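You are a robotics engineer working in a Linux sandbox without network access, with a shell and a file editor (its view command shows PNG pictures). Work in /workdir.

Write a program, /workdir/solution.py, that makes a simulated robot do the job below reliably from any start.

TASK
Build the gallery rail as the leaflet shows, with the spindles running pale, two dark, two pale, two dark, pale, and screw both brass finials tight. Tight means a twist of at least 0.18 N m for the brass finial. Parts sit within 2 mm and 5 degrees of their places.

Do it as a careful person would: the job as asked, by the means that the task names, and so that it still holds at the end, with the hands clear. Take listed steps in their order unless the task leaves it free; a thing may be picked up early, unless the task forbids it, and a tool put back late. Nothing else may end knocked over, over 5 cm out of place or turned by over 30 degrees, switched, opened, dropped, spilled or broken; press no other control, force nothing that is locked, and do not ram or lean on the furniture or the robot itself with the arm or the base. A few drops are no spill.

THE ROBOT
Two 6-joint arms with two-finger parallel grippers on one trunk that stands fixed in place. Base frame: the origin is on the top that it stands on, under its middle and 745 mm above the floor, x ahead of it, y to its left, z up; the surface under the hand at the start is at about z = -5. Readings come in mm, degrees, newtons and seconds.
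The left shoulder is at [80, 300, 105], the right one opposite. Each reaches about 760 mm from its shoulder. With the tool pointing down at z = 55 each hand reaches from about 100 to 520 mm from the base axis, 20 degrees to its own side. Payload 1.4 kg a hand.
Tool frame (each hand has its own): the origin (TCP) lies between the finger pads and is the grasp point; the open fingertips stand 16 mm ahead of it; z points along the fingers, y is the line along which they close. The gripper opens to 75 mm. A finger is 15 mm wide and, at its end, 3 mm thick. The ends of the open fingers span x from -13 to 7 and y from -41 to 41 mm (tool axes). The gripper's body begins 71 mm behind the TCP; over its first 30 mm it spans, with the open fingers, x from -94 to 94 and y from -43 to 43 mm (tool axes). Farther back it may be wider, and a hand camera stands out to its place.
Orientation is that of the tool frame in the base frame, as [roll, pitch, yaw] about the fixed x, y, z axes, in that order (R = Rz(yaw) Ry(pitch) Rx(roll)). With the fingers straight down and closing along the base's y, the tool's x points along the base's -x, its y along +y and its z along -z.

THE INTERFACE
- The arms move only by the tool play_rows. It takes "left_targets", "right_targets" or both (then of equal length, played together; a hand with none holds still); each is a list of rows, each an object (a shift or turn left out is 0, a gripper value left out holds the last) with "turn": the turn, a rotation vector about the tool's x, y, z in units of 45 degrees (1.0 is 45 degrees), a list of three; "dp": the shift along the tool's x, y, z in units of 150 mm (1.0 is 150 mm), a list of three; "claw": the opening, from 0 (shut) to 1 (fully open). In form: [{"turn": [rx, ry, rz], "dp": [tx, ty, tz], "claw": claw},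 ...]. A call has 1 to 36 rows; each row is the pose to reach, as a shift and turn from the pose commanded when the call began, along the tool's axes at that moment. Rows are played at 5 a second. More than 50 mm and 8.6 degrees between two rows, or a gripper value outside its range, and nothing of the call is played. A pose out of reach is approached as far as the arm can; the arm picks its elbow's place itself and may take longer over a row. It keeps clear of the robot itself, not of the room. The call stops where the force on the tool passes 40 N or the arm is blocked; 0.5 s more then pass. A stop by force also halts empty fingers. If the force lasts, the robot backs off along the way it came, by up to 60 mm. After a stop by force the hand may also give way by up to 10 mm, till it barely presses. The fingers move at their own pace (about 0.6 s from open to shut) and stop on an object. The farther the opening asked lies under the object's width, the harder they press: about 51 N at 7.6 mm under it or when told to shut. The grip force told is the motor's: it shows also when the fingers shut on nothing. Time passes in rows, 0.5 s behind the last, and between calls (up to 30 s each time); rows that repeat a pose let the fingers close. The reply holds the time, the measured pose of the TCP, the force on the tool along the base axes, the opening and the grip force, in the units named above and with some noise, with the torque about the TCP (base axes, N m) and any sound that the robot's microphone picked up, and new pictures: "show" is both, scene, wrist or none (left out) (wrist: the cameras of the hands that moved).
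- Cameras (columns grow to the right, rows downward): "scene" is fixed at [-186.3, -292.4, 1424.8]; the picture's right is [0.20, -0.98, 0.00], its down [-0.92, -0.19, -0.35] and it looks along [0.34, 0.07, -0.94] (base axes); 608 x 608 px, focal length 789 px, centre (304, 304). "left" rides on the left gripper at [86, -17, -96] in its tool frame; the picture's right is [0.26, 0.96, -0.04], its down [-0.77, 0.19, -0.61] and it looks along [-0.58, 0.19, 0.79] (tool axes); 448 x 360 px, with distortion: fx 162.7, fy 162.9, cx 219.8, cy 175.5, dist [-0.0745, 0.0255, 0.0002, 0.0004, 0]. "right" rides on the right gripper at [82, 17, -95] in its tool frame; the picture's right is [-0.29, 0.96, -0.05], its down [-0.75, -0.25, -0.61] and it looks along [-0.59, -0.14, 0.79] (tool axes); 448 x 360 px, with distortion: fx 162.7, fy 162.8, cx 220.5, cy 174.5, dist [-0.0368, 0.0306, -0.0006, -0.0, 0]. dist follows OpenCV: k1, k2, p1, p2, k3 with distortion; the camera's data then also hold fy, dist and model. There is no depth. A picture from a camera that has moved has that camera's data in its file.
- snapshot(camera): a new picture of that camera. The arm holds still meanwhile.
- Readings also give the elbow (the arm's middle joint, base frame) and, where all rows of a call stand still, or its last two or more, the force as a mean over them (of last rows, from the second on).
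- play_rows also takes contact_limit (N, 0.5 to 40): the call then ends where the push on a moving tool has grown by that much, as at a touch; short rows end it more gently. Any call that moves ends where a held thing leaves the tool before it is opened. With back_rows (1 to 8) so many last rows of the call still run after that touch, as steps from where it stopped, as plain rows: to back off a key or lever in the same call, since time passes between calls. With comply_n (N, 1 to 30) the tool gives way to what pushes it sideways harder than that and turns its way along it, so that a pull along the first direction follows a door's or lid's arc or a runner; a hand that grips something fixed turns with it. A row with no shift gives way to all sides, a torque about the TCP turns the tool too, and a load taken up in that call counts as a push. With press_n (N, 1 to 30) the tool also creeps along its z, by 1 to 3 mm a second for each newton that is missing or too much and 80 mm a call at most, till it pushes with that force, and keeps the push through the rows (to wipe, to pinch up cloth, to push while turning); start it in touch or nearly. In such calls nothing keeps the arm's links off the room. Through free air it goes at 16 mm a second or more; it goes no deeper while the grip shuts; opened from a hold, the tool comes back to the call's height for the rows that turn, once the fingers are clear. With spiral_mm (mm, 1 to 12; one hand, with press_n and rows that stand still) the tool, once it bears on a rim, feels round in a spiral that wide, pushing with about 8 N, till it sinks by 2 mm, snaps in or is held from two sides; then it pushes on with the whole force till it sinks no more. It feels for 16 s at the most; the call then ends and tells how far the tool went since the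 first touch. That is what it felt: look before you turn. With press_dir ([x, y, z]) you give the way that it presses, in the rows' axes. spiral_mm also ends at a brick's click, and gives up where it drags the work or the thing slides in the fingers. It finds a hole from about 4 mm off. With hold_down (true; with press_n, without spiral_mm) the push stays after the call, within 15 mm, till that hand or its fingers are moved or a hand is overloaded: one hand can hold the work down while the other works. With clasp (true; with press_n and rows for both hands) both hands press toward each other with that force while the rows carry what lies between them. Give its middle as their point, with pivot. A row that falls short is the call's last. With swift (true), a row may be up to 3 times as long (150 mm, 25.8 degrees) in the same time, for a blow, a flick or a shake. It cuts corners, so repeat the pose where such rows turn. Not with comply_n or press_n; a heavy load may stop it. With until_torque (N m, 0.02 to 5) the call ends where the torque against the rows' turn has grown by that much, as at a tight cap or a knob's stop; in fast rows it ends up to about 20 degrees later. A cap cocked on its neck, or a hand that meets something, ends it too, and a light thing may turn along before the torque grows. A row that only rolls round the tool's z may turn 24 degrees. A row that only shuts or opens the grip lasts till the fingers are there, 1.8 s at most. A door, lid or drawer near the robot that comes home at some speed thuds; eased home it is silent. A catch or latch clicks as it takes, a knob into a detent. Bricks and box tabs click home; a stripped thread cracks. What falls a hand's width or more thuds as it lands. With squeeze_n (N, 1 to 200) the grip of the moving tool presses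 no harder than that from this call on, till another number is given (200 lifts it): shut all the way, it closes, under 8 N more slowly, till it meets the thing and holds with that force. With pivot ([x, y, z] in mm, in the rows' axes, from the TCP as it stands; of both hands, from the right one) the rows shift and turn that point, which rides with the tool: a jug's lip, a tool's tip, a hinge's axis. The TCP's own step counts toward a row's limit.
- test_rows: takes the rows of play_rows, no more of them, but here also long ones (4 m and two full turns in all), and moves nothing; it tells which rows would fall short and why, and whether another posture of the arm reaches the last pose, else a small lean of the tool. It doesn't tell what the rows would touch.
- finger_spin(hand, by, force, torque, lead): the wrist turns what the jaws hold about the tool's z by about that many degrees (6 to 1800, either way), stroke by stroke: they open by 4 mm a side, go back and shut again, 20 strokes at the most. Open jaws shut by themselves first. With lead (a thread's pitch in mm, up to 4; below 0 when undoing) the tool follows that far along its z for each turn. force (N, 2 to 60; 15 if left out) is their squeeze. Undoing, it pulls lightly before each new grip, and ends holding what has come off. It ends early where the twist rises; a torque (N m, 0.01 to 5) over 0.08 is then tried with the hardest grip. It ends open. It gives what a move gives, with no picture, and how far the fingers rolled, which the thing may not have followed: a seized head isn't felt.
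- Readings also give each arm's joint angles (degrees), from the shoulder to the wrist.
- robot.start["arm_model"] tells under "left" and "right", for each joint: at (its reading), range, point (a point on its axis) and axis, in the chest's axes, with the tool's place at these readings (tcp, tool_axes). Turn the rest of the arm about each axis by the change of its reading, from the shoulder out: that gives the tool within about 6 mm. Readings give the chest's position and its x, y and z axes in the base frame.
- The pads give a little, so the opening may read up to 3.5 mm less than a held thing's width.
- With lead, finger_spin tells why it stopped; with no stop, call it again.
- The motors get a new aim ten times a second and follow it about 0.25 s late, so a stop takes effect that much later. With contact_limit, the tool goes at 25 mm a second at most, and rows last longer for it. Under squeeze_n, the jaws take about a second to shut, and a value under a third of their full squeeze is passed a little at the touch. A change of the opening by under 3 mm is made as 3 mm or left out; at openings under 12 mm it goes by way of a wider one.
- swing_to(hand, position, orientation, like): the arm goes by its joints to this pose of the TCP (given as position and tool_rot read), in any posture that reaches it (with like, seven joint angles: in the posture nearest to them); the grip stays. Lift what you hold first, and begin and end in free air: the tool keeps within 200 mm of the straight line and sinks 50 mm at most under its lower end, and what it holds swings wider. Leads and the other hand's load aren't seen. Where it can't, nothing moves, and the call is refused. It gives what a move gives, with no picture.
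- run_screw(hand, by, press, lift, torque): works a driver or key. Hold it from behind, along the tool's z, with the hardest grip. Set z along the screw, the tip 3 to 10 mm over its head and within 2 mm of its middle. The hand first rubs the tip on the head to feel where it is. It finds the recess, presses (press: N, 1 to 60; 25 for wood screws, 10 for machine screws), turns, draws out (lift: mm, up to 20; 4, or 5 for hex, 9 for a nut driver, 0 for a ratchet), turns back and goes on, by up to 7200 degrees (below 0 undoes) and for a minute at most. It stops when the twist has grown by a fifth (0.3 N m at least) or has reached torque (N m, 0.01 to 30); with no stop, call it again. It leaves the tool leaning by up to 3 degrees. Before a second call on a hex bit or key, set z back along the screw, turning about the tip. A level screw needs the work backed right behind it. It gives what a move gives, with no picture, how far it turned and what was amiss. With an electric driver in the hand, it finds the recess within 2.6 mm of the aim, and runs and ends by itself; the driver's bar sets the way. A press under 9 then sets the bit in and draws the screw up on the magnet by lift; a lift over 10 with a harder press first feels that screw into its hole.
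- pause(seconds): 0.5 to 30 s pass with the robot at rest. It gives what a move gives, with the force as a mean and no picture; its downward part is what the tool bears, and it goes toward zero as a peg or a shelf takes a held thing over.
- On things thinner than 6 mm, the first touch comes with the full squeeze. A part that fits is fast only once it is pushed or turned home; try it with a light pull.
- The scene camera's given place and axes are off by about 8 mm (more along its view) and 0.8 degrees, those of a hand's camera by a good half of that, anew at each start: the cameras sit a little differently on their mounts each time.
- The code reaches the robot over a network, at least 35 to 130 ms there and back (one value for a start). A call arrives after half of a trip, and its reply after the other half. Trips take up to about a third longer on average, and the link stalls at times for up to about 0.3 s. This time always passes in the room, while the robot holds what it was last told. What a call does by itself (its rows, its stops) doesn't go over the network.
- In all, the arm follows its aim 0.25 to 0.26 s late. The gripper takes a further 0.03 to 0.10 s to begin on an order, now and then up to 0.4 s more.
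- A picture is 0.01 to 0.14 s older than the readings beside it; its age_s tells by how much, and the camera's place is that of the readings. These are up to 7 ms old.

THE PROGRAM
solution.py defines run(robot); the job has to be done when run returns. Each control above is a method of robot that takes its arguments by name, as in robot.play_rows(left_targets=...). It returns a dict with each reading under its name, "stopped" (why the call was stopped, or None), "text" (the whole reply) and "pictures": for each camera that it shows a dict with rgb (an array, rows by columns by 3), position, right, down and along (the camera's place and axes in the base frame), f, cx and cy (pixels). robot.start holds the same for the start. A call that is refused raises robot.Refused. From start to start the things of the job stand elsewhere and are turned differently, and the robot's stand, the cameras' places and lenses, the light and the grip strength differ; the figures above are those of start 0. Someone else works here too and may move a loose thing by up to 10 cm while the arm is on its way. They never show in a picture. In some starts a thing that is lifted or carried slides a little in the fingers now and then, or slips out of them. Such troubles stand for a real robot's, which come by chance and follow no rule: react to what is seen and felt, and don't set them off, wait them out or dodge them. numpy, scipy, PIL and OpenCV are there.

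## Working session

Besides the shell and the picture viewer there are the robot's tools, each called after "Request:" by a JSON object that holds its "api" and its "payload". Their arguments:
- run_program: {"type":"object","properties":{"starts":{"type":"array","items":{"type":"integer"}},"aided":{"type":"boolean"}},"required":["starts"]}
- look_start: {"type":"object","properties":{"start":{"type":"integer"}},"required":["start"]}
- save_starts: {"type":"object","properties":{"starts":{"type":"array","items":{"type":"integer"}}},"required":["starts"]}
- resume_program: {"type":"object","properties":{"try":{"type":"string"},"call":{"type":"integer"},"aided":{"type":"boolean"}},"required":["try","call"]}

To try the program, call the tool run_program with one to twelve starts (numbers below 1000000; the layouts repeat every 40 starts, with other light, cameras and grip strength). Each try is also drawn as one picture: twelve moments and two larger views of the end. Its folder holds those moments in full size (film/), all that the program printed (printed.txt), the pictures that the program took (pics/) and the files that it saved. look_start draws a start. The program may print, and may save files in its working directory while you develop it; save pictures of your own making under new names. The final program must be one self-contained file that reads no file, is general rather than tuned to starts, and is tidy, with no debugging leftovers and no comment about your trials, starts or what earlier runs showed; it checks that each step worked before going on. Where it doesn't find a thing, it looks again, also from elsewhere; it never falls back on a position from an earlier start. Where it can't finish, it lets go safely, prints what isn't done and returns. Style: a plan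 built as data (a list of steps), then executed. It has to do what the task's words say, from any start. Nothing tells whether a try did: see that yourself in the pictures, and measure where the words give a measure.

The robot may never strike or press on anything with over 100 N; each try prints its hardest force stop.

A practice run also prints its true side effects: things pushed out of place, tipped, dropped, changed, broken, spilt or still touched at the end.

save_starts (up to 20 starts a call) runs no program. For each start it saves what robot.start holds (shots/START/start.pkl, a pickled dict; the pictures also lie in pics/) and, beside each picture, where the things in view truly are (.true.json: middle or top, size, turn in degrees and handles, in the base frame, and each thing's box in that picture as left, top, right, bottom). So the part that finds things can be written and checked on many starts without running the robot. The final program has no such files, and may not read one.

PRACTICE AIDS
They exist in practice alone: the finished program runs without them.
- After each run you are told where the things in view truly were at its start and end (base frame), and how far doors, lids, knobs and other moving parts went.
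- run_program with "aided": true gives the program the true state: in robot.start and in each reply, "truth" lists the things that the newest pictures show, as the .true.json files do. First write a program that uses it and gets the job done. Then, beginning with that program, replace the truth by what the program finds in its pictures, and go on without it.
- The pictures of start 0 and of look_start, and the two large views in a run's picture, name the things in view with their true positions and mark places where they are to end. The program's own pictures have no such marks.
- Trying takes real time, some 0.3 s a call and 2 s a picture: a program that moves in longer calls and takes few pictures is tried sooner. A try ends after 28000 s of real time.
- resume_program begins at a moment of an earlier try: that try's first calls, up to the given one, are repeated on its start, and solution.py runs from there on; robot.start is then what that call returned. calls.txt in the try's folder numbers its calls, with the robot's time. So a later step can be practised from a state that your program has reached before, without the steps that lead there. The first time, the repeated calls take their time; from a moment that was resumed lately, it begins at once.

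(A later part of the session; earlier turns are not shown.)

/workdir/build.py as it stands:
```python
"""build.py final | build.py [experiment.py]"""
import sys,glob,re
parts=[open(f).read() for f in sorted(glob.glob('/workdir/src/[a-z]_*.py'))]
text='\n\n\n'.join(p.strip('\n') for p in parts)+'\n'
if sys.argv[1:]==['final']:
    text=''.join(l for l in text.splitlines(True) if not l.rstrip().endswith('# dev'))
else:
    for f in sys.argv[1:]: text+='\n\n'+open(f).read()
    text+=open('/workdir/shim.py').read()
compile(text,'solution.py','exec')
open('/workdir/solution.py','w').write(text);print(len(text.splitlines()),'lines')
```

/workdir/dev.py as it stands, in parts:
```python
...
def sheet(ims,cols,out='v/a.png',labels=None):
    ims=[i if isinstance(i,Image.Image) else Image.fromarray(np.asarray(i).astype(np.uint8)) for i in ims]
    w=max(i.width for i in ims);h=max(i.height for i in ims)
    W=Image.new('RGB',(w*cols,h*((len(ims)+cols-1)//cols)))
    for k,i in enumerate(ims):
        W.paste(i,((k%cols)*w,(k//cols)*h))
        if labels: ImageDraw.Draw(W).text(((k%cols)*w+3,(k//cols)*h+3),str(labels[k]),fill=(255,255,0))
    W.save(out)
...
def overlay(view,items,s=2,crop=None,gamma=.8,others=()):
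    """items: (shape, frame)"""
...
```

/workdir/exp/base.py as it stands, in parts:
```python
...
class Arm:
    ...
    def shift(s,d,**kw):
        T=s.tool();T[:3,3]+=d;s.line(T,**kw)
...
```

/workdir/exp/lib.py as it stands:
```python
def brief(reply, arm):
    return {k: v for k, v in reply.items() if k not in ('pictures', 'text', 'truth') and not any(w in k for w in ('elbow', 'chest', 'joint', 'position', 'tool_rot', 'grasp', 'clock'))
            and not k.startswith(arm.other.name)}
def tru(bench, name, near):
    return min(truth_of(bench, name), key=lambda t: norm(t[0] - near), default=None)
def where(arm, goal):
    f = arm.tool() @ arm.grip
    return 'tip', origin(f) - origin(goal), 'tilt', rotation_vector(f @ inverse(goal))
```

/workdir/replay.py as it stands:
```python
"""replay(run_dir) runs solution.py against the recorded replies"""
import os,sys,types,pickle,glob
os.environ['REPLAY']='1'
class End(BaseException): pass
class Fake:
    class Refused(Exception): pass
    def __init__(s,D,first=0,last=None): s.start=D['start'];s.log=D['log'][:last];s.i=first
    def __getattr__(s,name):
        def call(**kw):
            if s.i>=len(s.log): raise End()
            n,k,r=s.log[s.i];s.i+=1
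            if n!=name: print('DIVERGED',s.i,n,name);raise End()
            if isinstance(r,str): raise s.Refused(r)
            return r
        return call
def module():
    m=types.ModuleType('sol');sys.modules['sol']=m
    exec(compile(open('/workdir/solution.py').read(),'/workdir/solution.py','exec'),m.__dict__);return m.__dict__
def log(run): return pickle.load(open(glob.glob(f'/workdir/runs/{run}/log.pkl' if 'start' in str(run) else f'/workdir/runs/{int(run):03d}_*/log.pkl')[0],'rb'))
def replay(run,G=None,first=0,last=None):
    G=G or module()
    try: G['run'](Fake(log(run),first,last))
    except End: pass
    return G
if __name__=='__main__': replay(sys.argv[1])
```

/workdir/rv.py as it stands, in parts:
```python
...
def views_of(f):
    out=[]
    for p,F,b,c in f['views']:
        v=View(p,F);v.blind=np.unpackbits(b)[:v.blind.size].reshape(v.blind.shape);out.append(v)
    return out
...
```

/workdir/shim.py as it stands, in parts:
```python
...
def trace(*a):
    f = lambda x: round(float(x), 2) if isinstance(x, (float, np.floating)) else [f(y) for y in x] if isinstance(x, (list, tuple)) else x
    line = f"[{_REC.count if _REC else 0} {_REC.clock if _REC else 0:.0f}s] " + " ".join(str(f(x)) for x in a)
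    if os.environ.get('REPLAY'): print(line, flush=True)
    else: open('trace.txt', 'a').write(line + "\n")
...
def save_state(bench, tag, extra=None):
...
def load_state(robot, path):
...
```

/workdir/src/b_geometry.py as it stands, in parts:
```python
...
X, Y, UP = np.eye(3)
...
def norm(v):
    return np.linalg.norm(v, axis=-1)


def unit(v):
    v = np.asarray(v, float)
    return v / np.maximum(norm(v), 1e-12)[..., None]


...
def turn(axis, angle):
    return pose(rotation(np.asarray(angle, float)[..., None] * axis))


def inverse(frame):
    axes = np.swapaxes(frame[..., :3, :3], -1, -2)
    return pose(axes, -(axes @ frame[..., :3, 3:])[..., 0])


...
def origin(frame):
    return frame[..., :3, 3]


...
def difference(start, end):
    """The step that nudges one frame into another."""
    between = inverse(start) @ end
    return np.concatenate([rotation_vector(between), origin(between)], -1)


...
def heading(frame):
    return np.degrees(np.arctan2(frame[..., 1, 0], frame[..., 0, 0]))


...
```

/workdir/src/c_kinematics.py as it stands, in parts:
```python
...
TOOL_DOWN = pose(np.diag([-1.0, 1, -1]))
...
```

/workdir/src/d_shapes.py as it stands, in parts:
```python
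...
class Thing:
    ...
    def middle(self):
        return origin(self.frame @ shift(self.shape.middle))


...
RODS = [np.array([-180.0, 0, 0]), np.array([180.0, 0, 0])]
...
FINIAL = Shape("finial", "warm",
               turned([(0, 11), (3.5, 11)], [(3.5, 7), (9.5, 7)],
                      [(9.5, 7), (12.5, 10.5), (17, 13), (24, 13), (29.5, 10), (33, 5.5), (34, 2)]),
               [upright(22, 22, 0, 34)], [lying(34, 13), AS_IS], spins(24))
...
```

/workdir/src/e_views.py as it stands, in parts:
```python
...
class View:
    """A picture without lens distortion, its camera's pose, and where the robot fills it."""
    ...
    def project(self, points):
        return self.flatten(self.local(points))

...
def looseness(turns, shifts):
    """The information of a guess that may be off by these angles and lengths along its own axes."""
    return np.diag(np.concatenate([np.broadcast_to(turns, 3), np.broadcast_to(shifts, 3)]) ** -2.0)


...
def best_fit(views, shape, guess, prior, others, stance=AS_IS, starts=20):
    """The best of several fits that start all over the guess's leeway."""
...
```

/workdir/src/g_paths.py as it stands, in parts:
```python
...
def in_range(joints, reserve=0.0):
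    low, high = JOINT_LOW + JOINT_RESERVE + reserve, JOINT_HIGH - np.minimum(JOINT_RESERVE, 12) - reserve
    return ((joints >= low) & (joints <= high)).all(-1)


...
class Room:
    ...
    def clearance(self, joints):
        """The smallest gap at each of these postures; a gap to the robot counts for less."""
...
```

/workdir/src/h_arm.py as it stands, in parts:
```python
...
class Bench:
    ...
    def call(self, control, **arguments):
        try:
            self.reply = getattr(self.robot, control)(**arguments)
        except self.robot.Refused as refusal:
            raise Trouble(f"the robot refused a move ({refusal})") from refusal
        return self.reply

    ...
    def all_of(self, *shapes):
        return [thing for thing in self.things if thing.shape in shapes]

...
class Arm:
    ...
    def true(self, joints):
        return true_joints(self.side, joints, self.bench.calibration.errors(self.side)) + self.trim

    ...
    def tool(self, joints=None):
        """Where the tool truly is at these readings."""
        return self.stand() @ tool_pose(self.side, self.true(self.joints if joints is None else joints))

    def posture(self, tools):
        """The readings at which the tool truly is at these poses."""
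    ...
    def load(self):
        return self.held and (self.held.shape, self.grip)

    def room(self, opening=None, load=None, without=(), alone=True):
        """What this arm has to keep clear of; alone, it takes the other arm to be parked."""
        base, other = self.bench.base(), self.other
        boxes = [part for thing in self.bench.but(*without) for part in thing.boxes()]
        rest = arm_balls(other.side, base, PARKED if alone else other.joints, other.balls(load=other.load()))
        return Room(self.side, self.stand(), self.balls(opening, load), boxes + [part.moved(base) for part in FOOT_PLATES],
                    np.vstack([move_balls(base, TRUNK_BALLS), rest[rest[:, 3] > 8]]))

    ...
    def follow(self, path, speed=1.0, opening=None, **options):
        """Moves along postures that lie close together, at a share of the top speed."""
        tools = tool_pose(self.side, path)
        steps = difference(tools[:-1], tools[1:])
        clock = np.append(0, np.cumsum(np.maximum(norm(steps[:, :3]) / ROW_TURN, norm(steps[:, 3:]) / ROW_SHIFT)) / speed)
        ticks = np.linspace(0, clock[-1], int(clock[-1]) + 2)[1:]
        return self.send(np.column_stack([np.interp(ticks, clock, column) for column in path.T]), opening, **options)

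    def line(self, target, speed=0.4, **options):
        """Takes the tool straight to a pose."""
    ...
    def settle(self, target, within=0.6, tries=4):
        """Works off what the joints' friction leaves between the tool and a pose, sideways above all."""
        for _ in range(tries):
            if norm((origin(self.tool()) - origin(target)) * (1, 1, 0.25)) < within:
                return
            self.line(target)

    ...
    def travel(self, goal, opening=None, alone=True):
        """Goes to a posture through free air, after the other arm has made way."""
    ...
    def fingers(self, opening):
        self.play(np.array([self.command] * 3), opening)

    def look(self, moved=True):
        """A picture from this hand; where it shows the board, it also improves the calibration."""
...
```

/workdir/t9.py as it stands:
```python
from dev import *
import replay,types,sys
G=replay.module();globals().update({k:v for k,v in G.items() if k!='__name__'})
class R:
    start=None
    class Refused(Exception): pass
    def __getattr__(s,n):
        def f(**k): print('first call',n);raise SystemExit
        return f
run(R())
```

View /workdir/v/a.png

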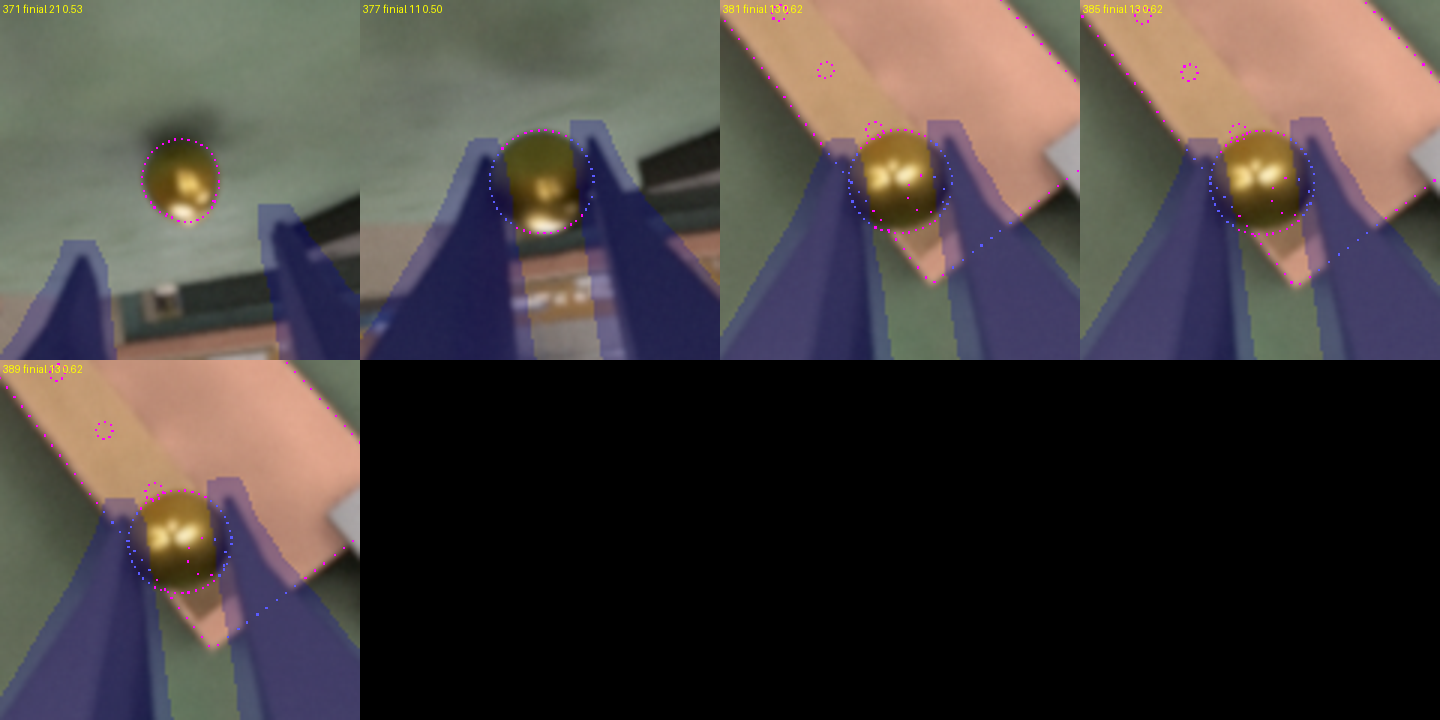

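```bash
cd /workdir && cat > exp/x7.py <<'EOF'
def run(robot):
    bench, (goal, name) = load_state(robot, '/workdir/runs/022_start9/state_392.pkl')
    arm = bench.arms[1]
    thing = [t for t in bench.all_of(FINIAL) if t.label][0]; thing.frame = shift(RODS[1] + 82.5 * UP)
    tools = thing.frame @ FINIAL.twins @ shift(25 * UP) @ TOOL_DOWN
    P = arm.posture(tools); tool = tools[np.abs(P[:, 5]).argmin()]
    trace(arm.posture(tool), arm.posture(shift(28 * UP) @ tool))
    arm.travel(arm.posture(shift(28 * UP) @ tool), 45)
    arm.look()
    arm.line(tool, 0.25, contact_limit=10); arm.look(); arm.settle(tool)
    save_state(bench, 'around', tool)
    for k in range(4):
        r = bench.call('finger_spin', hand=arm.name, by=360 if k == 0 else 1800, lead=1.0, torque=0.3)
        trace(r['text'][:200], '...', arm.joints)
        trace(brief(r, arm))
        arm.look()
        trace('SPUN', difference(tool, arm.tool()), tru(bench, 'finial', origin(goal)))
        trace([t for t in _REC.truth if 'finial' in t['name']])
EOF
python build.py exp/lib.py exp/x7.py; python t9.py
```

```text
1586 lines
[392 0s] [ 7.95  9.3  93.42 76.86 89.25 -5.15] [ 7.94  9.82 86.43 83.33 89.25 -5.17]
first call play_rows
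[392 0s] real 0 cpu 1
```

Request:
{"api": "resume_program", "payload": {"try": "022_start9", "call": 392, "aided": true}}

```text
start 9: the program ran to its end; ended at 755 s after 14 calls; force stops 0; side effects: none; picture: runs/023_start9/film.png
truly, at the start (base frame, mm): ash spindle middle [418.0, 261.0, 45.0], turned -145.0 degrees; walnut spindle middle [331.0, 249.0, 45.0], turned -55.0 degrees; walnut spindle middle [288.0, 244.0, 45.0], turned -119.0 degrees; ash spindle middle [368.0, 305.0, 45.0], turned 48.0 degrees; ash spindle middle [281.0, 293.0, 45.0], turned 54.0 degrees; walnut spindle middle [412.0, 310.0, 45.0], turned -163.0 degrees; walnut spindle middle [325.0, 299.0, 45.0], turned -108.0 degrees; ash spindle middle [375.0, 255.0, 45.0], turned -154.0 degrees; gallery post middle [278.0, -424.0, 33.0], turned -60.0 degrees; gallery post middle [432.0, -207.0, 33.0], turned -142.0 degrees; top rail middle [214.0, -57.0, 3.0], turned 88.0 degrees; brass finial middle [295.0, -523.0, 8.0], turned -8.0 degrees; brass finial middle [282.0, -363.0, 8.0], turned -25.0 degrees; spindle block middle [350.0, 277.0, 7.0], turned -83.0 degrees; post block middle [488.0, -451.0, 7.0], turned -35.0 degrees; gallery rail leaflet middle [605.0, 42.0, 127.0], turned -86.0 degrees
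truly, at the end (base frame, mm): walnut spindle middle [330.0, -185.0, 49.0], turned -122.0 degrees; walnut spindle middle [329.0, -225.0, 49.0], turned 141.0 degrees; ash spindle middle [330.0, 15.0, 49.0], turned -49.0 degrees; walnut spindle middle [331.0, 55.0, 49.0], turned 113.0 degrees; gallery post middle [329.0, -265.0, 44.0], turned 1.0 degrees; gallery post middle [331.0, 95.0, 44.0], turned 0.0 degrees; top rail middle [330.0, -85.0, 91.0], turned 90.0 degrees; brass finial middle [329.0, -265.0, 120.0], turned -141.0 degrees; brass finial middle [282.0, -363.0, 8.0], turned -25.0 degrees; post block middle [488.0, -451.0, 7.0], turned -35.0 degrees; spindle block middle [350.0, 277.0, 7.0], turned -83.0 degrees; gallery rail leaflet middle [605.0, 42.0, 127.0], turned -86.0 degrees
```

```bash
cd /workdir && grep -v "t board" runs/023_start9/trace.txt | cut -c1-700 | head -70
```

```text
[392 0s] [ 7.95  9.3  93.42 76.86 89.25 -5.15] [ 7.94  9.82 86.43 83.33 89.25 -5.17]
[398 490s] state around
[399 552s] clock: 552.0
left_position: [146.8, 537.1, 193.3]
left_tool_rot: [179.9, 8.2, -110.0]
left_contact_force: [0.0, -0.4, -0.5]
left_mean force: [0.32, -0.47, -0.41]
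left_torque: [-0.02, -0.01, 0.0]
left_ ... [ -2.11  -1.86 106.42  75.86  89.52  99.89]
[399 552s] {'stopped': None, 'right_contact_force': [0.9, 0.8, -0.1], 'right_mean force': [0.11, 0.0, 0.08], 'right_torque': [0.01, -0.01, 0.03], 'right_gripper_width': 74.9, 'fingers rolled': 139.0, 'strokes': 4}
[400 552s] SPUN [  0.67   0.52 115.38   0.77  -0.02   5.56] [array([177.88,   3.07,  95.79]), 0, 100.0]
[400 552s] [{'name': 'brass finial', 'centre': [329.0, -265.0, 121.0], 'size': [26.0, 26.0, 34.0], 'yaw': 100.0, 'tilt': 0, 'foot_top_z': [104.0, 138.0]}, {'name': 'brass finial', 'centre': [282.0, -363.0, 8.0], 'size': [26.0, 26.0, 34.0], 'yaw': -25.0, 'tilt': 90, 'foot_top_z': [-5.0, 21.0]}]
[401 627s] clock: 626.9
left_position: [146.9, 537.1, 193.3]
left_tool_rot: [179.9, 8.2, -110.0]
left_contact_force: [-0.7, -0.2, 0.2]
left_mean force: [-0.15, -0.44, -0.18]
left_torque: [-0.03, 0.01, 0.01]
left ... [ -2.21  -0.02 105.91  74.32  89.71  87.39]
[401 627s] {'stopped': None, 'right_contact_force': [-0.8, -0.1, -0.2], 'right_mean force': [-0.4, -0.03, -0.32], 'right_torque': [0.0, -0.05, 0.01], 'right_gripper_width': 74.9, 'fingers rolled': 365.0, 'strokes': 4}
[402 627s] SPUN [  0.64   0.27 102.98   1.19  -0.56  11.25] [array([177.88,   3.07,  94.79]), 0, 98.0]
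[402 627s] [{'name': 'brass finial', 'centre': [329.0, -265.0, 120.0], 'size': [26.0, 26.0, 34.0], 'yaw': 98.0, 'tilt': 0, 'foot_top_z': [103.0, 137.0]}, {'name': 'brass finial', 'centre': [282.0, -363.0, 8.0], 'size': [26.0, 26.0, 34.0], 'yaw': -25.0, 'tilt': 90, 'foot_top_z': [-5.0, 21.0]}]
[403 691s] clock: 690.7
left_position: [146.9, 537.1, 193.3]
left_tool_rot: [179.9, 8.2, -110.0]
left_contact_force: [0.0, -0.4, -0.7]
left_mean force: [0.03, -0.09, -0.46]
left_torque: [0.0, 0.0, 0.03]
left_gri ... [ -1.97   0.27 106.34  73.8   89.92  87.33]
[403 691s] {'stopped': None, 'right_contact_force': [-0.5, 0.0, -1.4], 'right_mean force': [-0.32, -0.13, 0.1], 'right_torque': [-0.02, -0.02, 0.03], 'right_gripper_width': 74.9, 'fingers rolled': 61.0, 'strokes': 2}
[404 691s] SPUN [  0.96   0.31 102.68   0.83  -0.16  14.52] [array([177.88,   3.07,  94.79]), 0, 39.0]
[404 691s] [{'name': 'brass finial', 'centre': [329.0, -265.0, 120.0], 'size': [26.0, 26.0, 34.0], 'yaw': 39.0, 'tilt': 0, 'foot_top_z': [103.0, 137.0]}, {'name': 'brass finial', 'centre': [282.0, -363.0, 8.0], 'size': [26.0, 26.0, 34.0], 'yaw': -25.0, 'tilt': 90, 'foot_top_z': [-5.0, 21.0]}]
[405 755s] clock: 755.1
left_position: [146.8, 537.1, 193.3]
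left_tool_rot: [179.9, 8.2, -110.0]
left_contact_force: [0.9, -0.7, -0.8]
left_mean force: [-0.14, -0.31, -0.31]
left_torque: [-0.02, 0.0, -0.02]
left ... [ -1.59  -2.83 109.68  72.38  90.23  99.6 ]
[405 755s] {'stopped': None, 'right_contact_force': [0.1, 0.0, -0.6], 'right_mean force': [0.11, -0.17, 0.01], 'right_torque': [-0.03, 0.01, 0.01], 'right_gripper_width': 74.9, 'fingers rolled': 181.0, 'strokes': 3}
[406 755s] SPUN [  0.39  -1.11 114.58   0.99   0.41  16.25] [array([177.88,   3.07,  94.79]), 0, -141.0]
[406 755s] [{'name': 'brass finial', 'centre': [329.0, -265.0, 120.0], 'size': [26.0, 26.0, 34.0], 'yaw': -141.0, 'tilt': 0, 'foot_top_z': [103.0, 137.0]}, {'name': 'brass finial', 'centre': [282.0, -363.0, 8.0], 'size': [26.0, 26.0, 34.0], 'yaw': -25.0, 'tilt': 90, 'foot_top_z': [-5.0, 21.0]}]
[406 755s] real 193 cpu 1
```

```bash
cd /workdir && python - <<'EOF'
import replay
D=replay.log(23)
for n,k,r in D['log']:
    if n=='finger_spin':
        print([l for l in r['text'].split('\n') if not l.startswith(('left','chest','right_j','right_e','right_c','right_m'))]);
print(list(r.keys()))
EOF
```

```text
['clock: 552.0', 'right_position: [330.9, -265.2, 125.3]', 'right_tool_rot: [-179.5, -0.4, 78.0]', 'right_torque: [0.01, -0.01, 0.03]', 'right_gripper_width: 74.9', 'right_grasp_force: 0.0', 'fingers rolled: 139.0', 'strokes: 4']
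['clock: 626.9', 'right_position: [330.6, -265.6, 119.5]', 'right_tool_rot: [-179.8, -0.3, 90.4]', 'right_torque: [0.0, -0.05, 0.01]', 'right_gripper_width: 74.9', 'right_grasp_force: 0.0', 'fingers rolled: 365.0', 'strokes: 4']
['clock: 690.7', 'right_position: [330.8, -265.1, 116.2]', 'right_tool_rot: [-179.6, -0.1, 90.7]', 'right_torque: [-0.02, -0.02, 0.03]', 'right_gripper_width: 74.9', 'right_grasp_force: 0.0', 'fingers rolled: 61.0', 'strokes: 2']
['clock: 755.1', 'right_position: [330.5, -264.8, 114.7]', 'right_tool_rot: [179.2, 0.1, 78.8]', 'right_torque: [-0.03, 0.01, 0.01]', 'right_gripper_width: 74.9', 'right_grasp_force: 0.1', 'fingers rolled: 181.0', 'strokes: 3']
['stopped', 'text', 'taken', 'truth', 'pictures']
```

View /workdir/runs/023_start9/film.png

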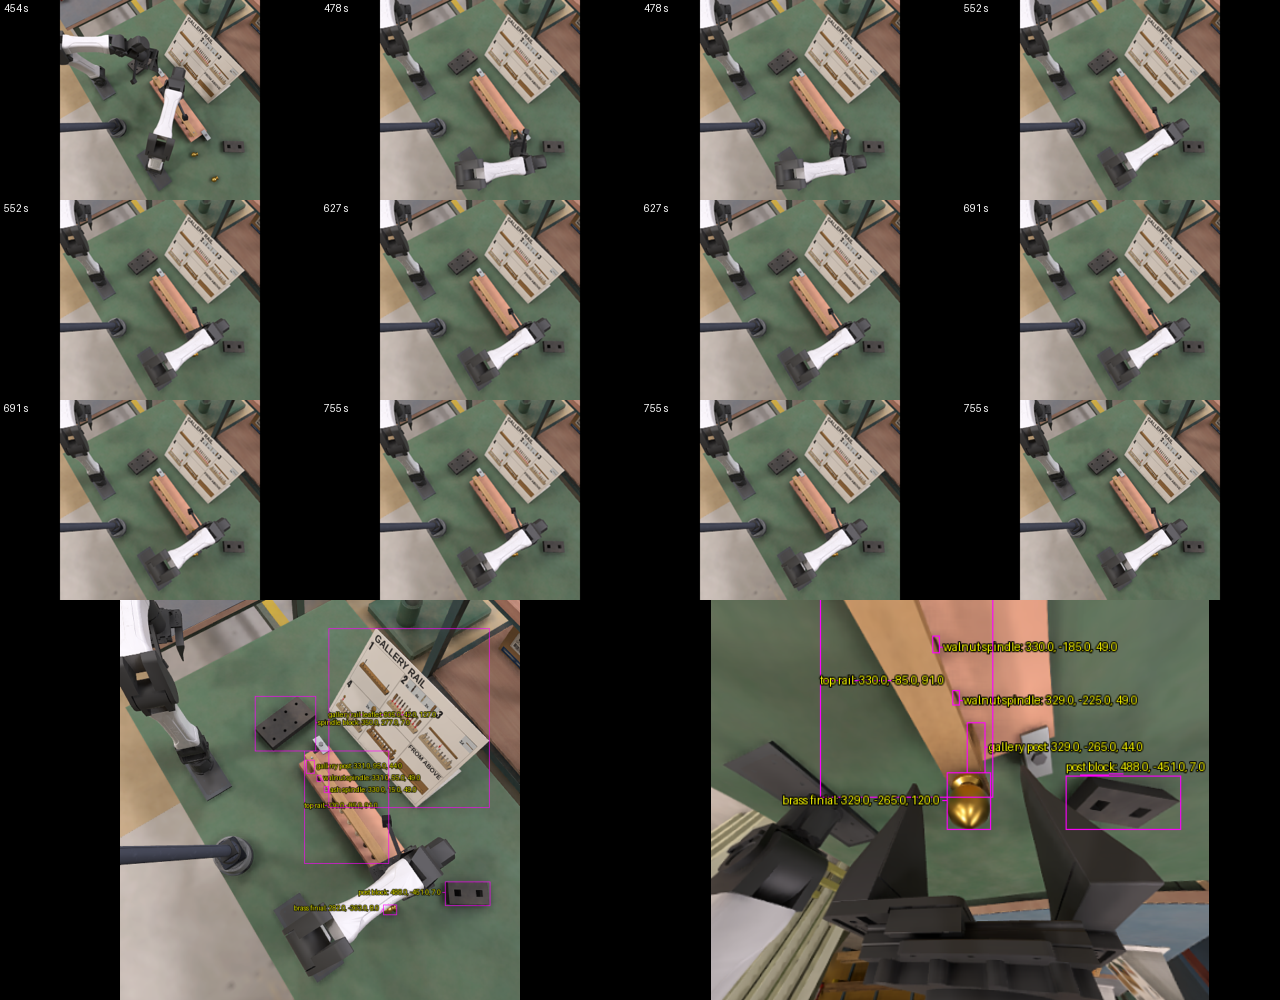

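```bash
cd /workdir && cat > exp/x8.py <<'EOF'
def run(robot):
    bench, tool = load_state(robot, '/workdir/runs/023_start9/state_398.pkl')
    arm = bench.arms[1]; goal = shift(RODS[1] + 80 * UP)
    z = 82.5; hold = inverse(shift(RODS[1] + z * UP)) @ tool
    ang = np.arange(95, -106, -5.)
    def poses(a): return arm.posture(shift(RODS[1] + z * UP) @ turn(UP, a) @ hold)
    trace(poses(ang[[0, -1]]))
    def now(): return heading(arm.tool() @ inverse(hold))
    def info(tag, st):
        r = bench.reply; b = brief(r, arm); e = origin(arm.tool()) - origin(shift(RODS[1] + z * UP) @ hold); arm.look(False)
        trace(tag, st and st[:90], 'at', now(), e, b.pop('right_contact_force'), b.pop('right_torque'), b.pop('right_gripper_width'), {k: v for k, v in b.items() if k not in ('stopped', 'right_mean force')}, tru(bench, 'finial', origin(goal))[0][2], tru(bench, 'finial', origin(goal))[2])
    for k in range(16):
        arm.follow(poses(np.linspace(now(), ang[0], 40)), opening=40)
        info('back', None)
        arm.fingers(0); a0 = now()
        st = arm.follow(poses(ang), until_torque=0.15)
        z -= (a0 - now()) / 360
        info('turn', st)
        if st and z < 76.8: break
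        arm.fingers(40)
    save_state(bench, 'snug', (z, hold))
    for tq in (0.1, 0.15, 0.2, 0.25, 0.3, 0.4, 0.5, 0.6, 0.8, 1.0, 1.3):
        arm.fingers(40); arm.follow(poses(np.linspace(now(), 40, 40)), opening=40); info('back', None); arm.fingers(0)
        st = arm.follow(poses(np.linspace(now(), now() - 60, 20)), 0.25, until_torque=tq)
        info(f'tq {tq}', st)
    arm.fingers(40)
EOF
python build.py exp/lib.py exp/x8.py; python t9.py
```

```text
1594 lines
[398 0s] [[ 16.37  -1.55 104.84  76.37  88.93 -92.02]
 [ -2.24  -0.61 103.99  76.33  89.38  89.38]]
first call play_rows
[398 0s] real 0 cpu 1
```

Request:
{"api": "resume_program", "payload": {"try": "023_start9", "call": 398, "aided": true}}

```text
start 9: the program ran to its end; ended at 751 s after 132 calls; force stops 0; side effects: none; picture: runs/024_start9/film.png
truly, at the start (base frame, mm): ash spindle middle [418.0, 261.0, 45.0], turned -145.0 degrees; walnut spindle middle [331.0, 249.0, 45.0], turned -55.0 degrees; walnut spindle middle [288.0, 244.0, 45.0], turned -119.0 degrees; ash spindle middle [368.0, 305.0, 45.0], turned 48.0 degrees; ash spindle middle [281.0, 293.0, 45.0], turned 54.0 degrees; walnut spindle middle [412.0, 310.0, 45.0], turned -163.0 degrees; walnut spindle middle [325.0, 299.0, 45.0], turned -108.0 degrees; ash spindle middle [375.0, 255.0, 45.0], turned -154.0 degrees; gallery post middle [278.0, -424.0, 33.0], turned -60.0 degrees; gallery post middle [432.0, -207.0, 33.0], turned -142.0 degrees; top rail middle [214.0, -57.0, 3.0], turned 88.0 degrees; brass finial middle [295.0, -523.0, 8.0], turned -8.0 degrees; brass finial middle [282.0, -363.0, 8.0], turned -25.0 degrees; spindle block middle [350.0, 277.0, 7.0], turned -83.0 degrees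; post block middle [488.0, -451.0, 7.0], turned -35.0 degrees; gallery rail leaflet middle [605.0, 42.0, 127.0], turned -86.0 degrees
truly, at the end (base frame, mm): ash spindle middle [330.0, -105.0, 49.0], turned 147.0 degrees; walnut spindle middle [330.0, -185.0, 49.0], turned -122.0 degrees; walnut spindle middle [329.0, -225.0, 49.0], turned 141.0 degrees; ash spindle middle [330.0, -65.0, 49.0], turned -42.0 degrees; ash spindle middle [330.0, -145.0, 49.0], turned 121.0 degrees; gallery post middle [329.0, -265.0, 44.0], turned 1.0 degrees; gallery post middle [331.0, 95.0, 44.0], turned 0.0 degrees; top rail middle [330.0, -85.0, 91.0], turned 90.0 degrees; brass finial middle [329.0, -265.0, 116.0], turned -120.0 degrees; brass finial middle [282.0, -363.0, 8.0], turned -25.0 degrees; post block middle [488.0, -451.0, 7.0], turned -35.0 degrees; spindle block middle [350.0, 277.0, 7.0], turned -83.0 degrees; gallery rail leaflet middle [605.0, 42.0, 127.0], turned -86.0 degrees
```

```bash
cd /workdir && grep -v "t board\|stopped:" runs/024_start9/trace.txt | cut -c1-300 | head -70
```

```text
[398 0s] [[ 16.37  -1.55 104.84  76.37  88.93 -92.02]
 [ -2.24  -0.61 103.99  76.33  89.38  89.38]]
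[400 493s] back None at 94.7 [ 0.14  0.88 -0.53] [0.6, -0.4, 1.1] [-0.01, 0.0, -0.04] 39.8 {} 96.79 -122.0
[403 501s] turn None at -104.29 [ 0.62 -0.62 -0.73] [2.6, -0.8, 1.5] [0.05, 0.21, 0.02] 24.7 {} 95.79 38.0
[406 508s] back None at 94.6 [ 0.15  0.77 -0.19] [2.2, 1.0, 0.5] [-0.02, 0.0, -0.02] 39.8 {} 95.79 38.0
[409 516s] turn None at -104.29 [-0.85 -0.71 -0.09] [2.0, -0.7, 1.7] [0.11, 0.02, 0.06] 25.0 {} 95.79 -161.0
[412 524s] back None at 94.7 [-0.84  1.27  0.06] [0.6, 0.9, 0.6] [-0.04, -0.03, -0.03] 39.8 {} 95.79 -161.0
[415 532s] turn None at -104.29 [ 0.22 -0.52  0.25] [1.4, -2.3, 0.9] [0.13, -0.06, 0.04] 25.0 {} 94.79 1.0
[418 539s] back None at 94.8 [-1.24  1.58 -0.4 ] [-0.8, -0.7, 0.3] [-0.04, -0.02, -0.04] 39.8 {} 94.79 1.0
[421 547s] turn None at -104.08 [ 0.92 -0.6  -0.36] [1.1, -0.3, 0.1] [0.0, -0.11, 0.07] 24.7 {} 94.79 163.0
[424 554s] back None at 94.6 [-1.23  1.68 -0.45] [1.9, 0.4, 1.6] [-0.02, 0.0, -0.02] 39.8 {} 94.79 163.0
[427 562s] turn None at -104.29 [ 1.12 -0.7  -0.42] [2.2, -0.9, 0.9] [0.02, 0.01, 0.06] 24.7 {} 93.79 -35.0
[430 570s] back None at 94.9 [-1.24  1.57  1.1 ] [1.0, 0.0, 1.0] [-0.02, 0.01, -0.05] 39.8 {} 93.79 -35.0
[433 578s] turn None at -104.49 [ 0.63 -0.81  1.32] [-1.8, -2.2, -0.4] [0.16, -0.11, 0.07] 24.7 {} 92.79 125.0
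[436 586s] back None at 94.7 [-0.74  2.49 -0.44] [-2.1, -0.6, -0.8] [0.01, -0.07, -0.06] 39.6 {} 92.79 125.0
[439 594s] turn None at -104.28 [ 0.92 -0.89 -0.31] [1.8, 0.0, 1.2] [0.02, 0.02, 0.07] 24.7 {} 92.79 -75.0
[442 601s] back None at 94.7 [-1.63  2.29  0.31] [-0.5, -0.6, -0.8] [0.0, 0.0, -0.03] 39.8 {} 92.79 -75.0
[445 609s] turn None at -104.49 [ 1.1  -0.79  0.12] [1.6, -1.7, 1.6] [-0.01, 0.0, 0.06] 25.0 {} 91.79 86.0
[448 616s] back None at 94.79 [-1.43  1.89  0.04] [2.7, 0.6, 1.3] [-0.03, 0.03, -0.01] 39.8 {} 91.79 86.0
[451 625s] turn None at -104.28 [ 1.21 -0.68 -0.2 ] [-2.9, 0.0, -0.2] [-0.05, -0.41, 0.03] 25.0 {} 91.79 -113.0
[454 632s] back None at 94.99 [-2.52  2.1   0.2 ] [-1.7, -1.1, -1.9] [0.03, -0.02, -0.02] 39.8 {} 91.79 -113.0
[457 640s] turn None at -104.18 [ 2.11 -0.58  0.25] [1.0, -1.5, 0.2] [0.08, -0.12, 0.04] 25.0 {} 90.79 49.0
[460 648s] back None at 94.5 [-0.92  1.9   0.57] [0.9, 0.5, 0.7] [0.0, -0.04, -0.04] 39.8 {} 90.79 49.0
[463 656s] turn stopped in row 24 (right hand): the torque grew by the amount asked; the commanded pose is at -65.49 [ 1.   -0.74 -0.09] [-1.7, 0.7, 0.0] [-0.08, -0.01, -0.17] 24.7 {'stopped in row 24 (right hand)': 'the torque grew by the amount asked; the commanded pose is now the measured one'} 9
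[463 656s] state snug
[466 660s] back None at 40.41 [ 0.93  1.35 -0.38] [2.1, 0.1, 0.2] [-0.02, 0.01, -0.04] 39.8 {} 90.79 -108.0
[469 663s] tq 0.1 stopped in row 3 (right hand): the torque grew by the amount asked; the commanded pose is  at 40.21 [ 0.15 -0.34 -0.51] [0.0, -0.3, 0.0] [-0.08, -0.07, -0.02] 25.0 {'stopped in row 3 (right hand)': 'the torque grew by the amount asked; the commanded pose is now the measured one'} 9
[472 666s] back None at 40.11 [ 0.25 -0.24 -0.7 ] [-2.6, -0.2, -1.7] [0.03, -0.01, 0.03] 39.8 {} 90.79 -108.0
[475 668s] tq 0.15 stopped in row 3 (right hand): the torque grew by the amount asked; the commanded pose is  at 39.61 [ 0.25 -0.35 -0.81] [-1.1, 1.1, 0.3] [-0.14, -0.15, 0.04] 25.0 {'stopped in row 3 (right hand)': 'the torque grew by the amount asked; the commanded pose is now the measured one'} 9
[478 671s] back None at 40.01 [ 0.55  0.35 -0.19] [2.6, 1.5, 1.3] [0.02, 0.07, -0.01] 39.8 {} 90.79 -108.0
[481 673s] tq 0.2 stopped in row 3 (right hand): the torque grew by the amount asked; the commanded pose is  at 39.21 [ 1.34 -0.26 -0.4 ] [0.7, 0.4, 1.3] [-0.02, -0.19, -0.04] 24.7 {'stopped in row 3 (right hand)': 'the torque grew by the amount asked; the commanded pose is now the measured one'} 90
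[484 676s] back None at 39.91 [ 1.04  0.33 -0.6 ] [-2.6, -0.3, -1.7] [0.02, -0.05, -0.05] 39.8 {} 90.79 -109.0
[487 678s] tq 0.25 stopped in row 3 (right hand): the torque grew by the amount asked; the commanded pose is  at 39.71 [ 1.24 -0.45 -0.6 ] [1.6, 1.1, 1.0] [0.07, 0.1, -0.07] 24.7 {'stopped in row 3 (right hand)': 'the torque grew by the amount asked; the commanded pose is now the measured one'} 90.7
[490 681s] back None at 39.91 [ 0.16  0.13 -0.32] [-0.8, -0.3, -1.2] [0.01, -0.01, 0.04] 39.8 {} 90.79 -110.0
[493 684s] tq 0.3 stopped in row 4 (right hand): the torque grew by the amount asked; the commanded pose is  at 38.01 [ 0.66 -0.2  -0.31] [-0.2, 0.9, 1.0] [-0.13, 0.04, 0.0] 24.7 {'stopped in row 4 (right hand)': 'the torque grew by the amount asked; the commanded pose is now the measured one'} 90.7
[496 686s] back None at 39.91 [ 0.54  0.63 -0.31] [0.6, 0.0, -0.1] [-0.03, 0.03, -0.01] 39.8 {} 90.79 -112.0
[499 690s] tq 0.4 stopped in row 4 (right hand): the torque grew by the amount asked; the commanded pose is  at 38.31 [ 0.66 -0.18 -0.41] [0.0, 1.0, 0.2] [-0.08, -0.05, 0.0] 24.7 {'stopped in row 4 (right hand)': 'the torque grew by the amount asked; the commanded pose is now the measured one'} 90.7
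[502 692s] back None at 39.51 [ 0.85  0.24 -0.8 ] [-0.5, 0.2, -0.9] [0.04, -0.03, 0.01] 39.8 {} 90.79 -113.0
[505 696s] tq 0.5 stopped in row 6 (right hand): the torque grew by the amount asked; the commanded pose is  at 35.01 [ 1.08 -0.21 -0.87] [-0.5, 0.0, 0.0] [-0.13, -0.18, 0.01] 24.7 {'stopped in row 6 (right hand)': 'the torque grew by the amount asked; the commanded pose is now the measured one'} 90
[508 699s] back None at 39.31 [ 1.14  0.84 -0.59] [-1.5, -1.1, -0.6] [-0.03, -0.05, -0.02] 39.8 {} 90.79 -115.0
[511 704s] tq 0.6 stopped in row 7 (right hand): the torque grew by the amount asked; the commanded pose is  at 32.21 [ 0.99  0.4  -0.7 ] [1.3, 0.1, 0.4] [-0.03, -0.12, -0.01] 24.7 {'stopped in row 7 (right hand)': 'the torque grew by the amount asked; the commanded pose is now the measured one'} 90
[514 706s] back None at 39.11 [ 0.65  1.91 -0.2 ] [1.4, -0.2, 1.2] [0.01, 0.02, -0.03] 39.8 {} 90.79 -117.0
[517 720s] tq 0.8 None at -16.99 [ 1.81 -0.16 -0.78] [-1.3, -2.0, -0.7] [0.23, 0.01, 0.46] 25.0 {} 90.79 -118.0
[520 724s] back None at 39.31 [ 1.64 -0.27 -0.4 ] [0.5, 1.1, 0.9] [0.01, 0.01, 0.01] 39.8 {} 90.79 -118.0
[523 735s] tq 1.0 None at -16.49 [ 1.52  0.15 -0.88] [-0.3, -0.4, 1.0] [0.14, 0.04, 0.46] 24.7 {} 90.79 -119.0
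[526 739s] back None at 39.51 [0.45 0.81 0.08] [3.8, -0.6, 1.9] [-0.03, 0.0, 0.0] 39.8 {} 90.79 -119.0
[529 749s] tq 1.3 None at -16.19 [ 1.53 -0.25 -0.47] [-0.4, -0.4, -0.9] [-0.02, 0.06, 0.54] 24.7 {} 90.79 -120.0
[530 750s] real 281 cpu 2
```

```bash
cd /workdir && cat > t8.py <<'EOF'
from dev import *
import replay,types,sys
G=replay.module();globals().update({k:v for k,v in G.items() if k!='__name__'})
G['_REC']=types.SimpleNamespace(count=0,clock=0);G['trace']=lambda *a:0
D=replay.log(24);b,_=load_state(types.SimpleNamespace(),'runs/024_start9/state_463.pkl')
ims=[]
for i in (460-399,466-399):
    n,k,r=D['log'][i];b.reply=D['log'][i-1][2];b.robot.snapshot=lambda camera:r
    v=b.arms[1].look();F=shift(RODS[1]+76*UP)
    f=best_fit([v],FINIAL,F,looseness(.3,2),[]);print(v.anchored,f.matched,f.share,difference(F,f.frame))
    v.blind[:]=0
    ims.append(overlay(v,[(FINIAL,f.frame)],6,(RODS[1]+90*UP,40)))
D=replay.log(15)
import rv
f=[f for f in D['fits'] if f['call']==273][-1];v=rv.views_of(f)[0]
t=min(b.all_of(FINIAL),key=lambda t:t.frame[2,3]);r=rv.best_fit([v],rv.FINIAL,t.frame,looseness(4,5),[]);print(r.matched,r.share,difference(t.frame,r.frame))
ims.append(overlay(v,[(rv.FINIAL,r.frame)],8,(t.middle(),30)))
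D=replay.log(19)
for c in (338,365):
  f=[f for f in D['fits'] if f['call']==c and f['shape']=='RAIL'][-1];v=rv.views_of(f)
  ims.append(overlay(v[1],[(rv.RAIL,f['frame']@f['stance'])],5,(RODS[0]+(10,0,100 if c==338 else 70),48)))
ims.append(overlay(v[0],[(rv.RAIL,f['frame']@f['stance'])],4,((-25,0,76),60)))
sheet(ims,3)
EOF
python t8.py
```

```text
True 30 0.5454545454545454 [ 0.03 -0.01  0.01  1.97 -0.16  4.09]
True 37 0.6727272727272727 [-0.03 -0.15  0.01  1.37 -1.61  4.49]
44 0.7096774193548387 [-1.99  5.79  0.1  -1.36  1.06 -0.12]
```

View /workdir/v/a.png

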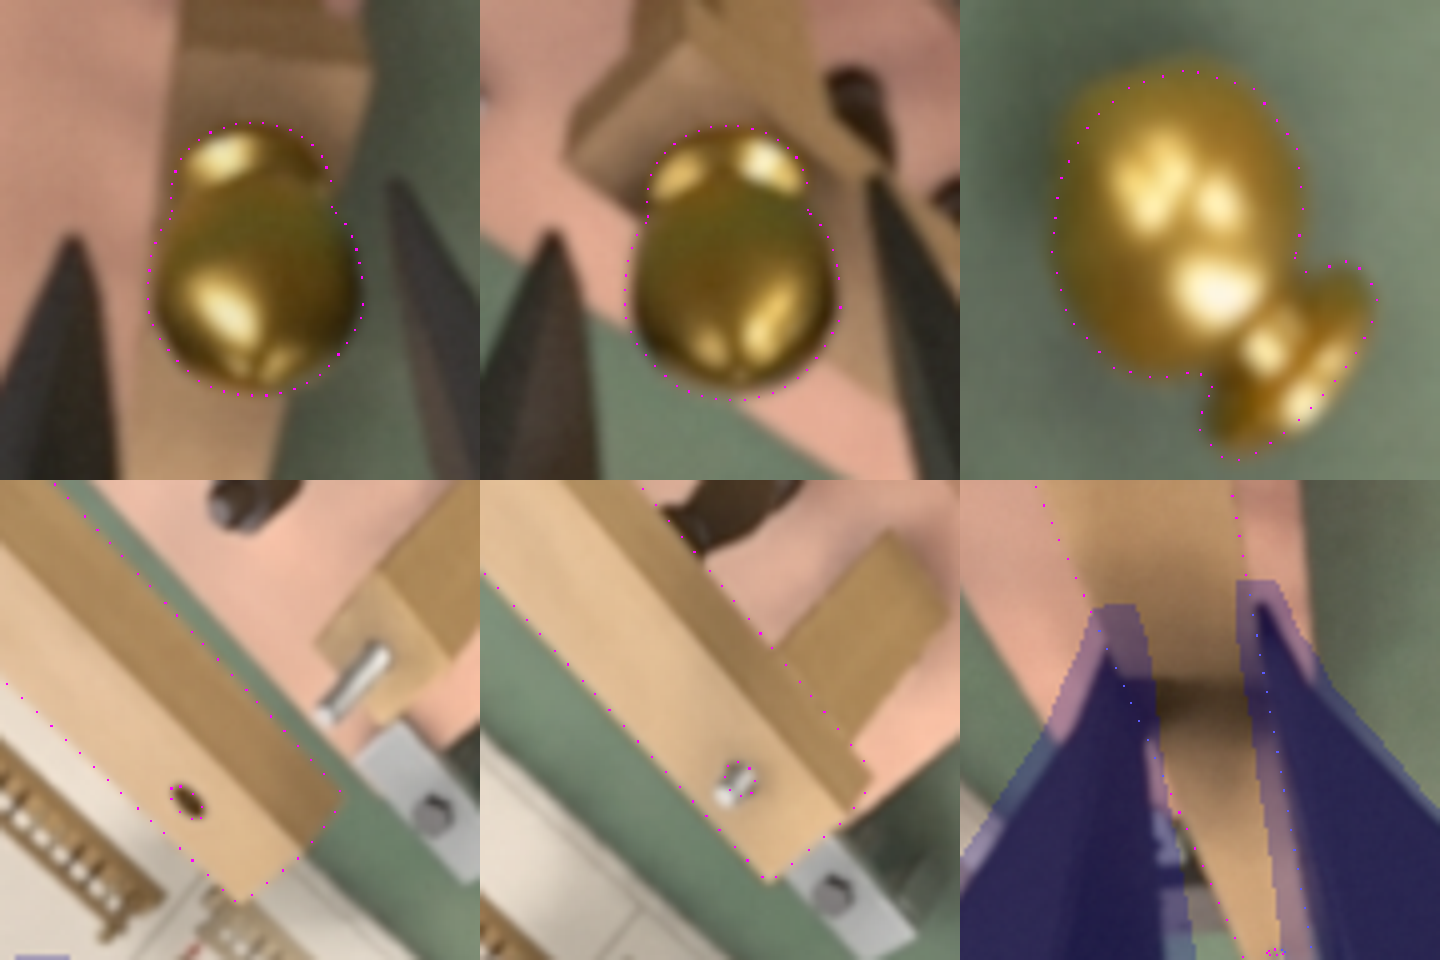

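```bash
cd /workdir && cat > exp/x9.py <<'EOF'
def run(robot):
    bench, _ = load_state(robot, '/workdir/runs/022_start9/state_392.pkl')
    arm = bench.arms[1]; F = shift(RODS[1] + 82 * UP); out = []
    for lean, at in ((-56, (45, 8, -35)), (-56, (52, 10, -48)), (-45, (45, 8, -35))):
        tools = F @ FINIAL.twins @ shift(17 * UP) @ TOOL_DOWN @ turn(Y, lean) @ shift(-np.array(at))
        P = arm.posture(tools); P = P[in_range(P, 3)]; P = P[arm.room(75).clearance(arm.true(P)) > 12]
        for p in P[[0, len(P) // 2, -1]]:
            arm.travel(p, 75); v = arm.look(); out.append((v.picture, v.frame, v.anchored))
    pickle.dump(out, open('close.pkl', 'wb'))
EOF
python build.py exp/lib.py exp/x9.py; python t9.py
```

```text
1577 lines
first call play_rows
[392 0s] real 0 cpu 1
```

Request:
{"api": "resume_program", "payload": {"try": "022_start9", "call": 392, "aided": true}}

```text
start 9: the program ran to its end; ended at 516 s after 18 calls; force stops 0; side effects: none; picture: runs/025_start9/film.png
truly, at the start (base frame, mm): ash spindle middle [418.0, 261.0, 45.0], turned -145.0 degrees; walnut spindle middle [331.0, 249.0, 45.0], turned -55.0 degrees; walnut spindle middle [288.0, 244.0, 45.0], turned -119.0 degrees; ash spindle middle [368.0, 305.0, 45.0], turned 48.0 degrees; ash spindle middle [281.0, 293.0, 45.0], turned 54.0 degrees; walnut spindle middle [412.0, 310.0, 45.0], turned -163.0 degrees; walnut spindle middle [325.0, 299.0, 45.0], turned -108.0 degrees; ash spindle middle [375.0, 255.0, 45.0], turned -154.0 degrees; gallery post middle [278.0, -424.0, 33.0], turned -60.0 degrees; gallery post middle [432.0, -207.0, 33.0], turned -142.0 degrees; top rail middle [214.0, -57.0, 3.0], turned 88.0 degrees; brass finial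 middle [295.0, -523.0, 8.0], turned -8.0 degrees; brass finial middle [282.0, -363.0, 8.0], turned -25.0 degrees; spindle block middle [350.0, 277.0, 7.0], turned -83.0 degrees; post block middle [488.0, -451.0, 7.0], turned -35.0 degrees; gallery rail leaflet middle [605.0, 42.0, 127.0], turned -86.0 degrees
truly, at the end (base frame, mm): ash spindle middle [330.0, -105.0, 49.0], turned 147.0 degrees; ash spindle middle [330.0, 15.0, 49.0], turned -49.0 degrees; ash spindle middle [330.0, -65.0, 49.0], turned -42.0 degrees; ash spindle middle [330.0, -145.0, 49.0], turned 121.0 degrees; gallery post middle [329.0, -265.0, 44.0], turned 1.0 degrees; gallery post middle [331.0, 95.0, 44.0], turned -1.0 degrees; top rail middle [330.0, -85.0, 91.0], turned 90.0 degrees; brass finial middle [329.0, -265.0, 122.0], turned -122.0 degrees; brass finial middle [282.0, -363.0, 8.0], turned -25.0 degrees; post block middle [488.0, -451.0, 7.0], turned -35.0 degrees; gallery rail leaflet middle [605.0, 42.0, 127.0], turned -86.0 degrees; spindle block middle [350.0, 277.0, 7.0], turned -83.0 degrees
```

```bash
cd /workdir && cat > t8.py <<'EOF'
from rv import *
C=pickle.load(open('runs/025_start9/close.pkl','rb'));ims=[]
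for p,Fc,a in C:
    v=View(p,Fc);c=RODS[1]+82*UP;w=unit((c-v.eye)*(1,1,0));u=np.cross(w,UP);s=8
    U,Z=np.meshgrid(np.arange(-20,20,1/s),np.arange(42,-12,-1/s));m=v.project(c+U[...,None]*u+Z[...,None]*UP).astype(np.float32)
    im=Image.fromarray(np.clip(cv2.remap(v.rgb,m[...,0],m[...,1],cv2.INTER_CUBIC),0,255).astype(np.uint8));d=ImageDraw.Draw(im)
    for z in range(-10,41,5):
        d.text((0,(42-z)*s-5),str(z),fill=(255,255,0))
        for x in range(-15,16,5): d.ellipse([(x+20)*s-1,(42-z)*s-1,(x+20)*s+1,(42-z)*s+1],fill=(0,255,255))
    d.text((30,0),f'{a} {(v.eye-c)[2]:.0f} {norm(v.eye-c):.0f}',fill=(255,0,0));ims.append(im)
sheet(ims[:8],4)
EOF
python t8.py
```

```text
(no output)
```

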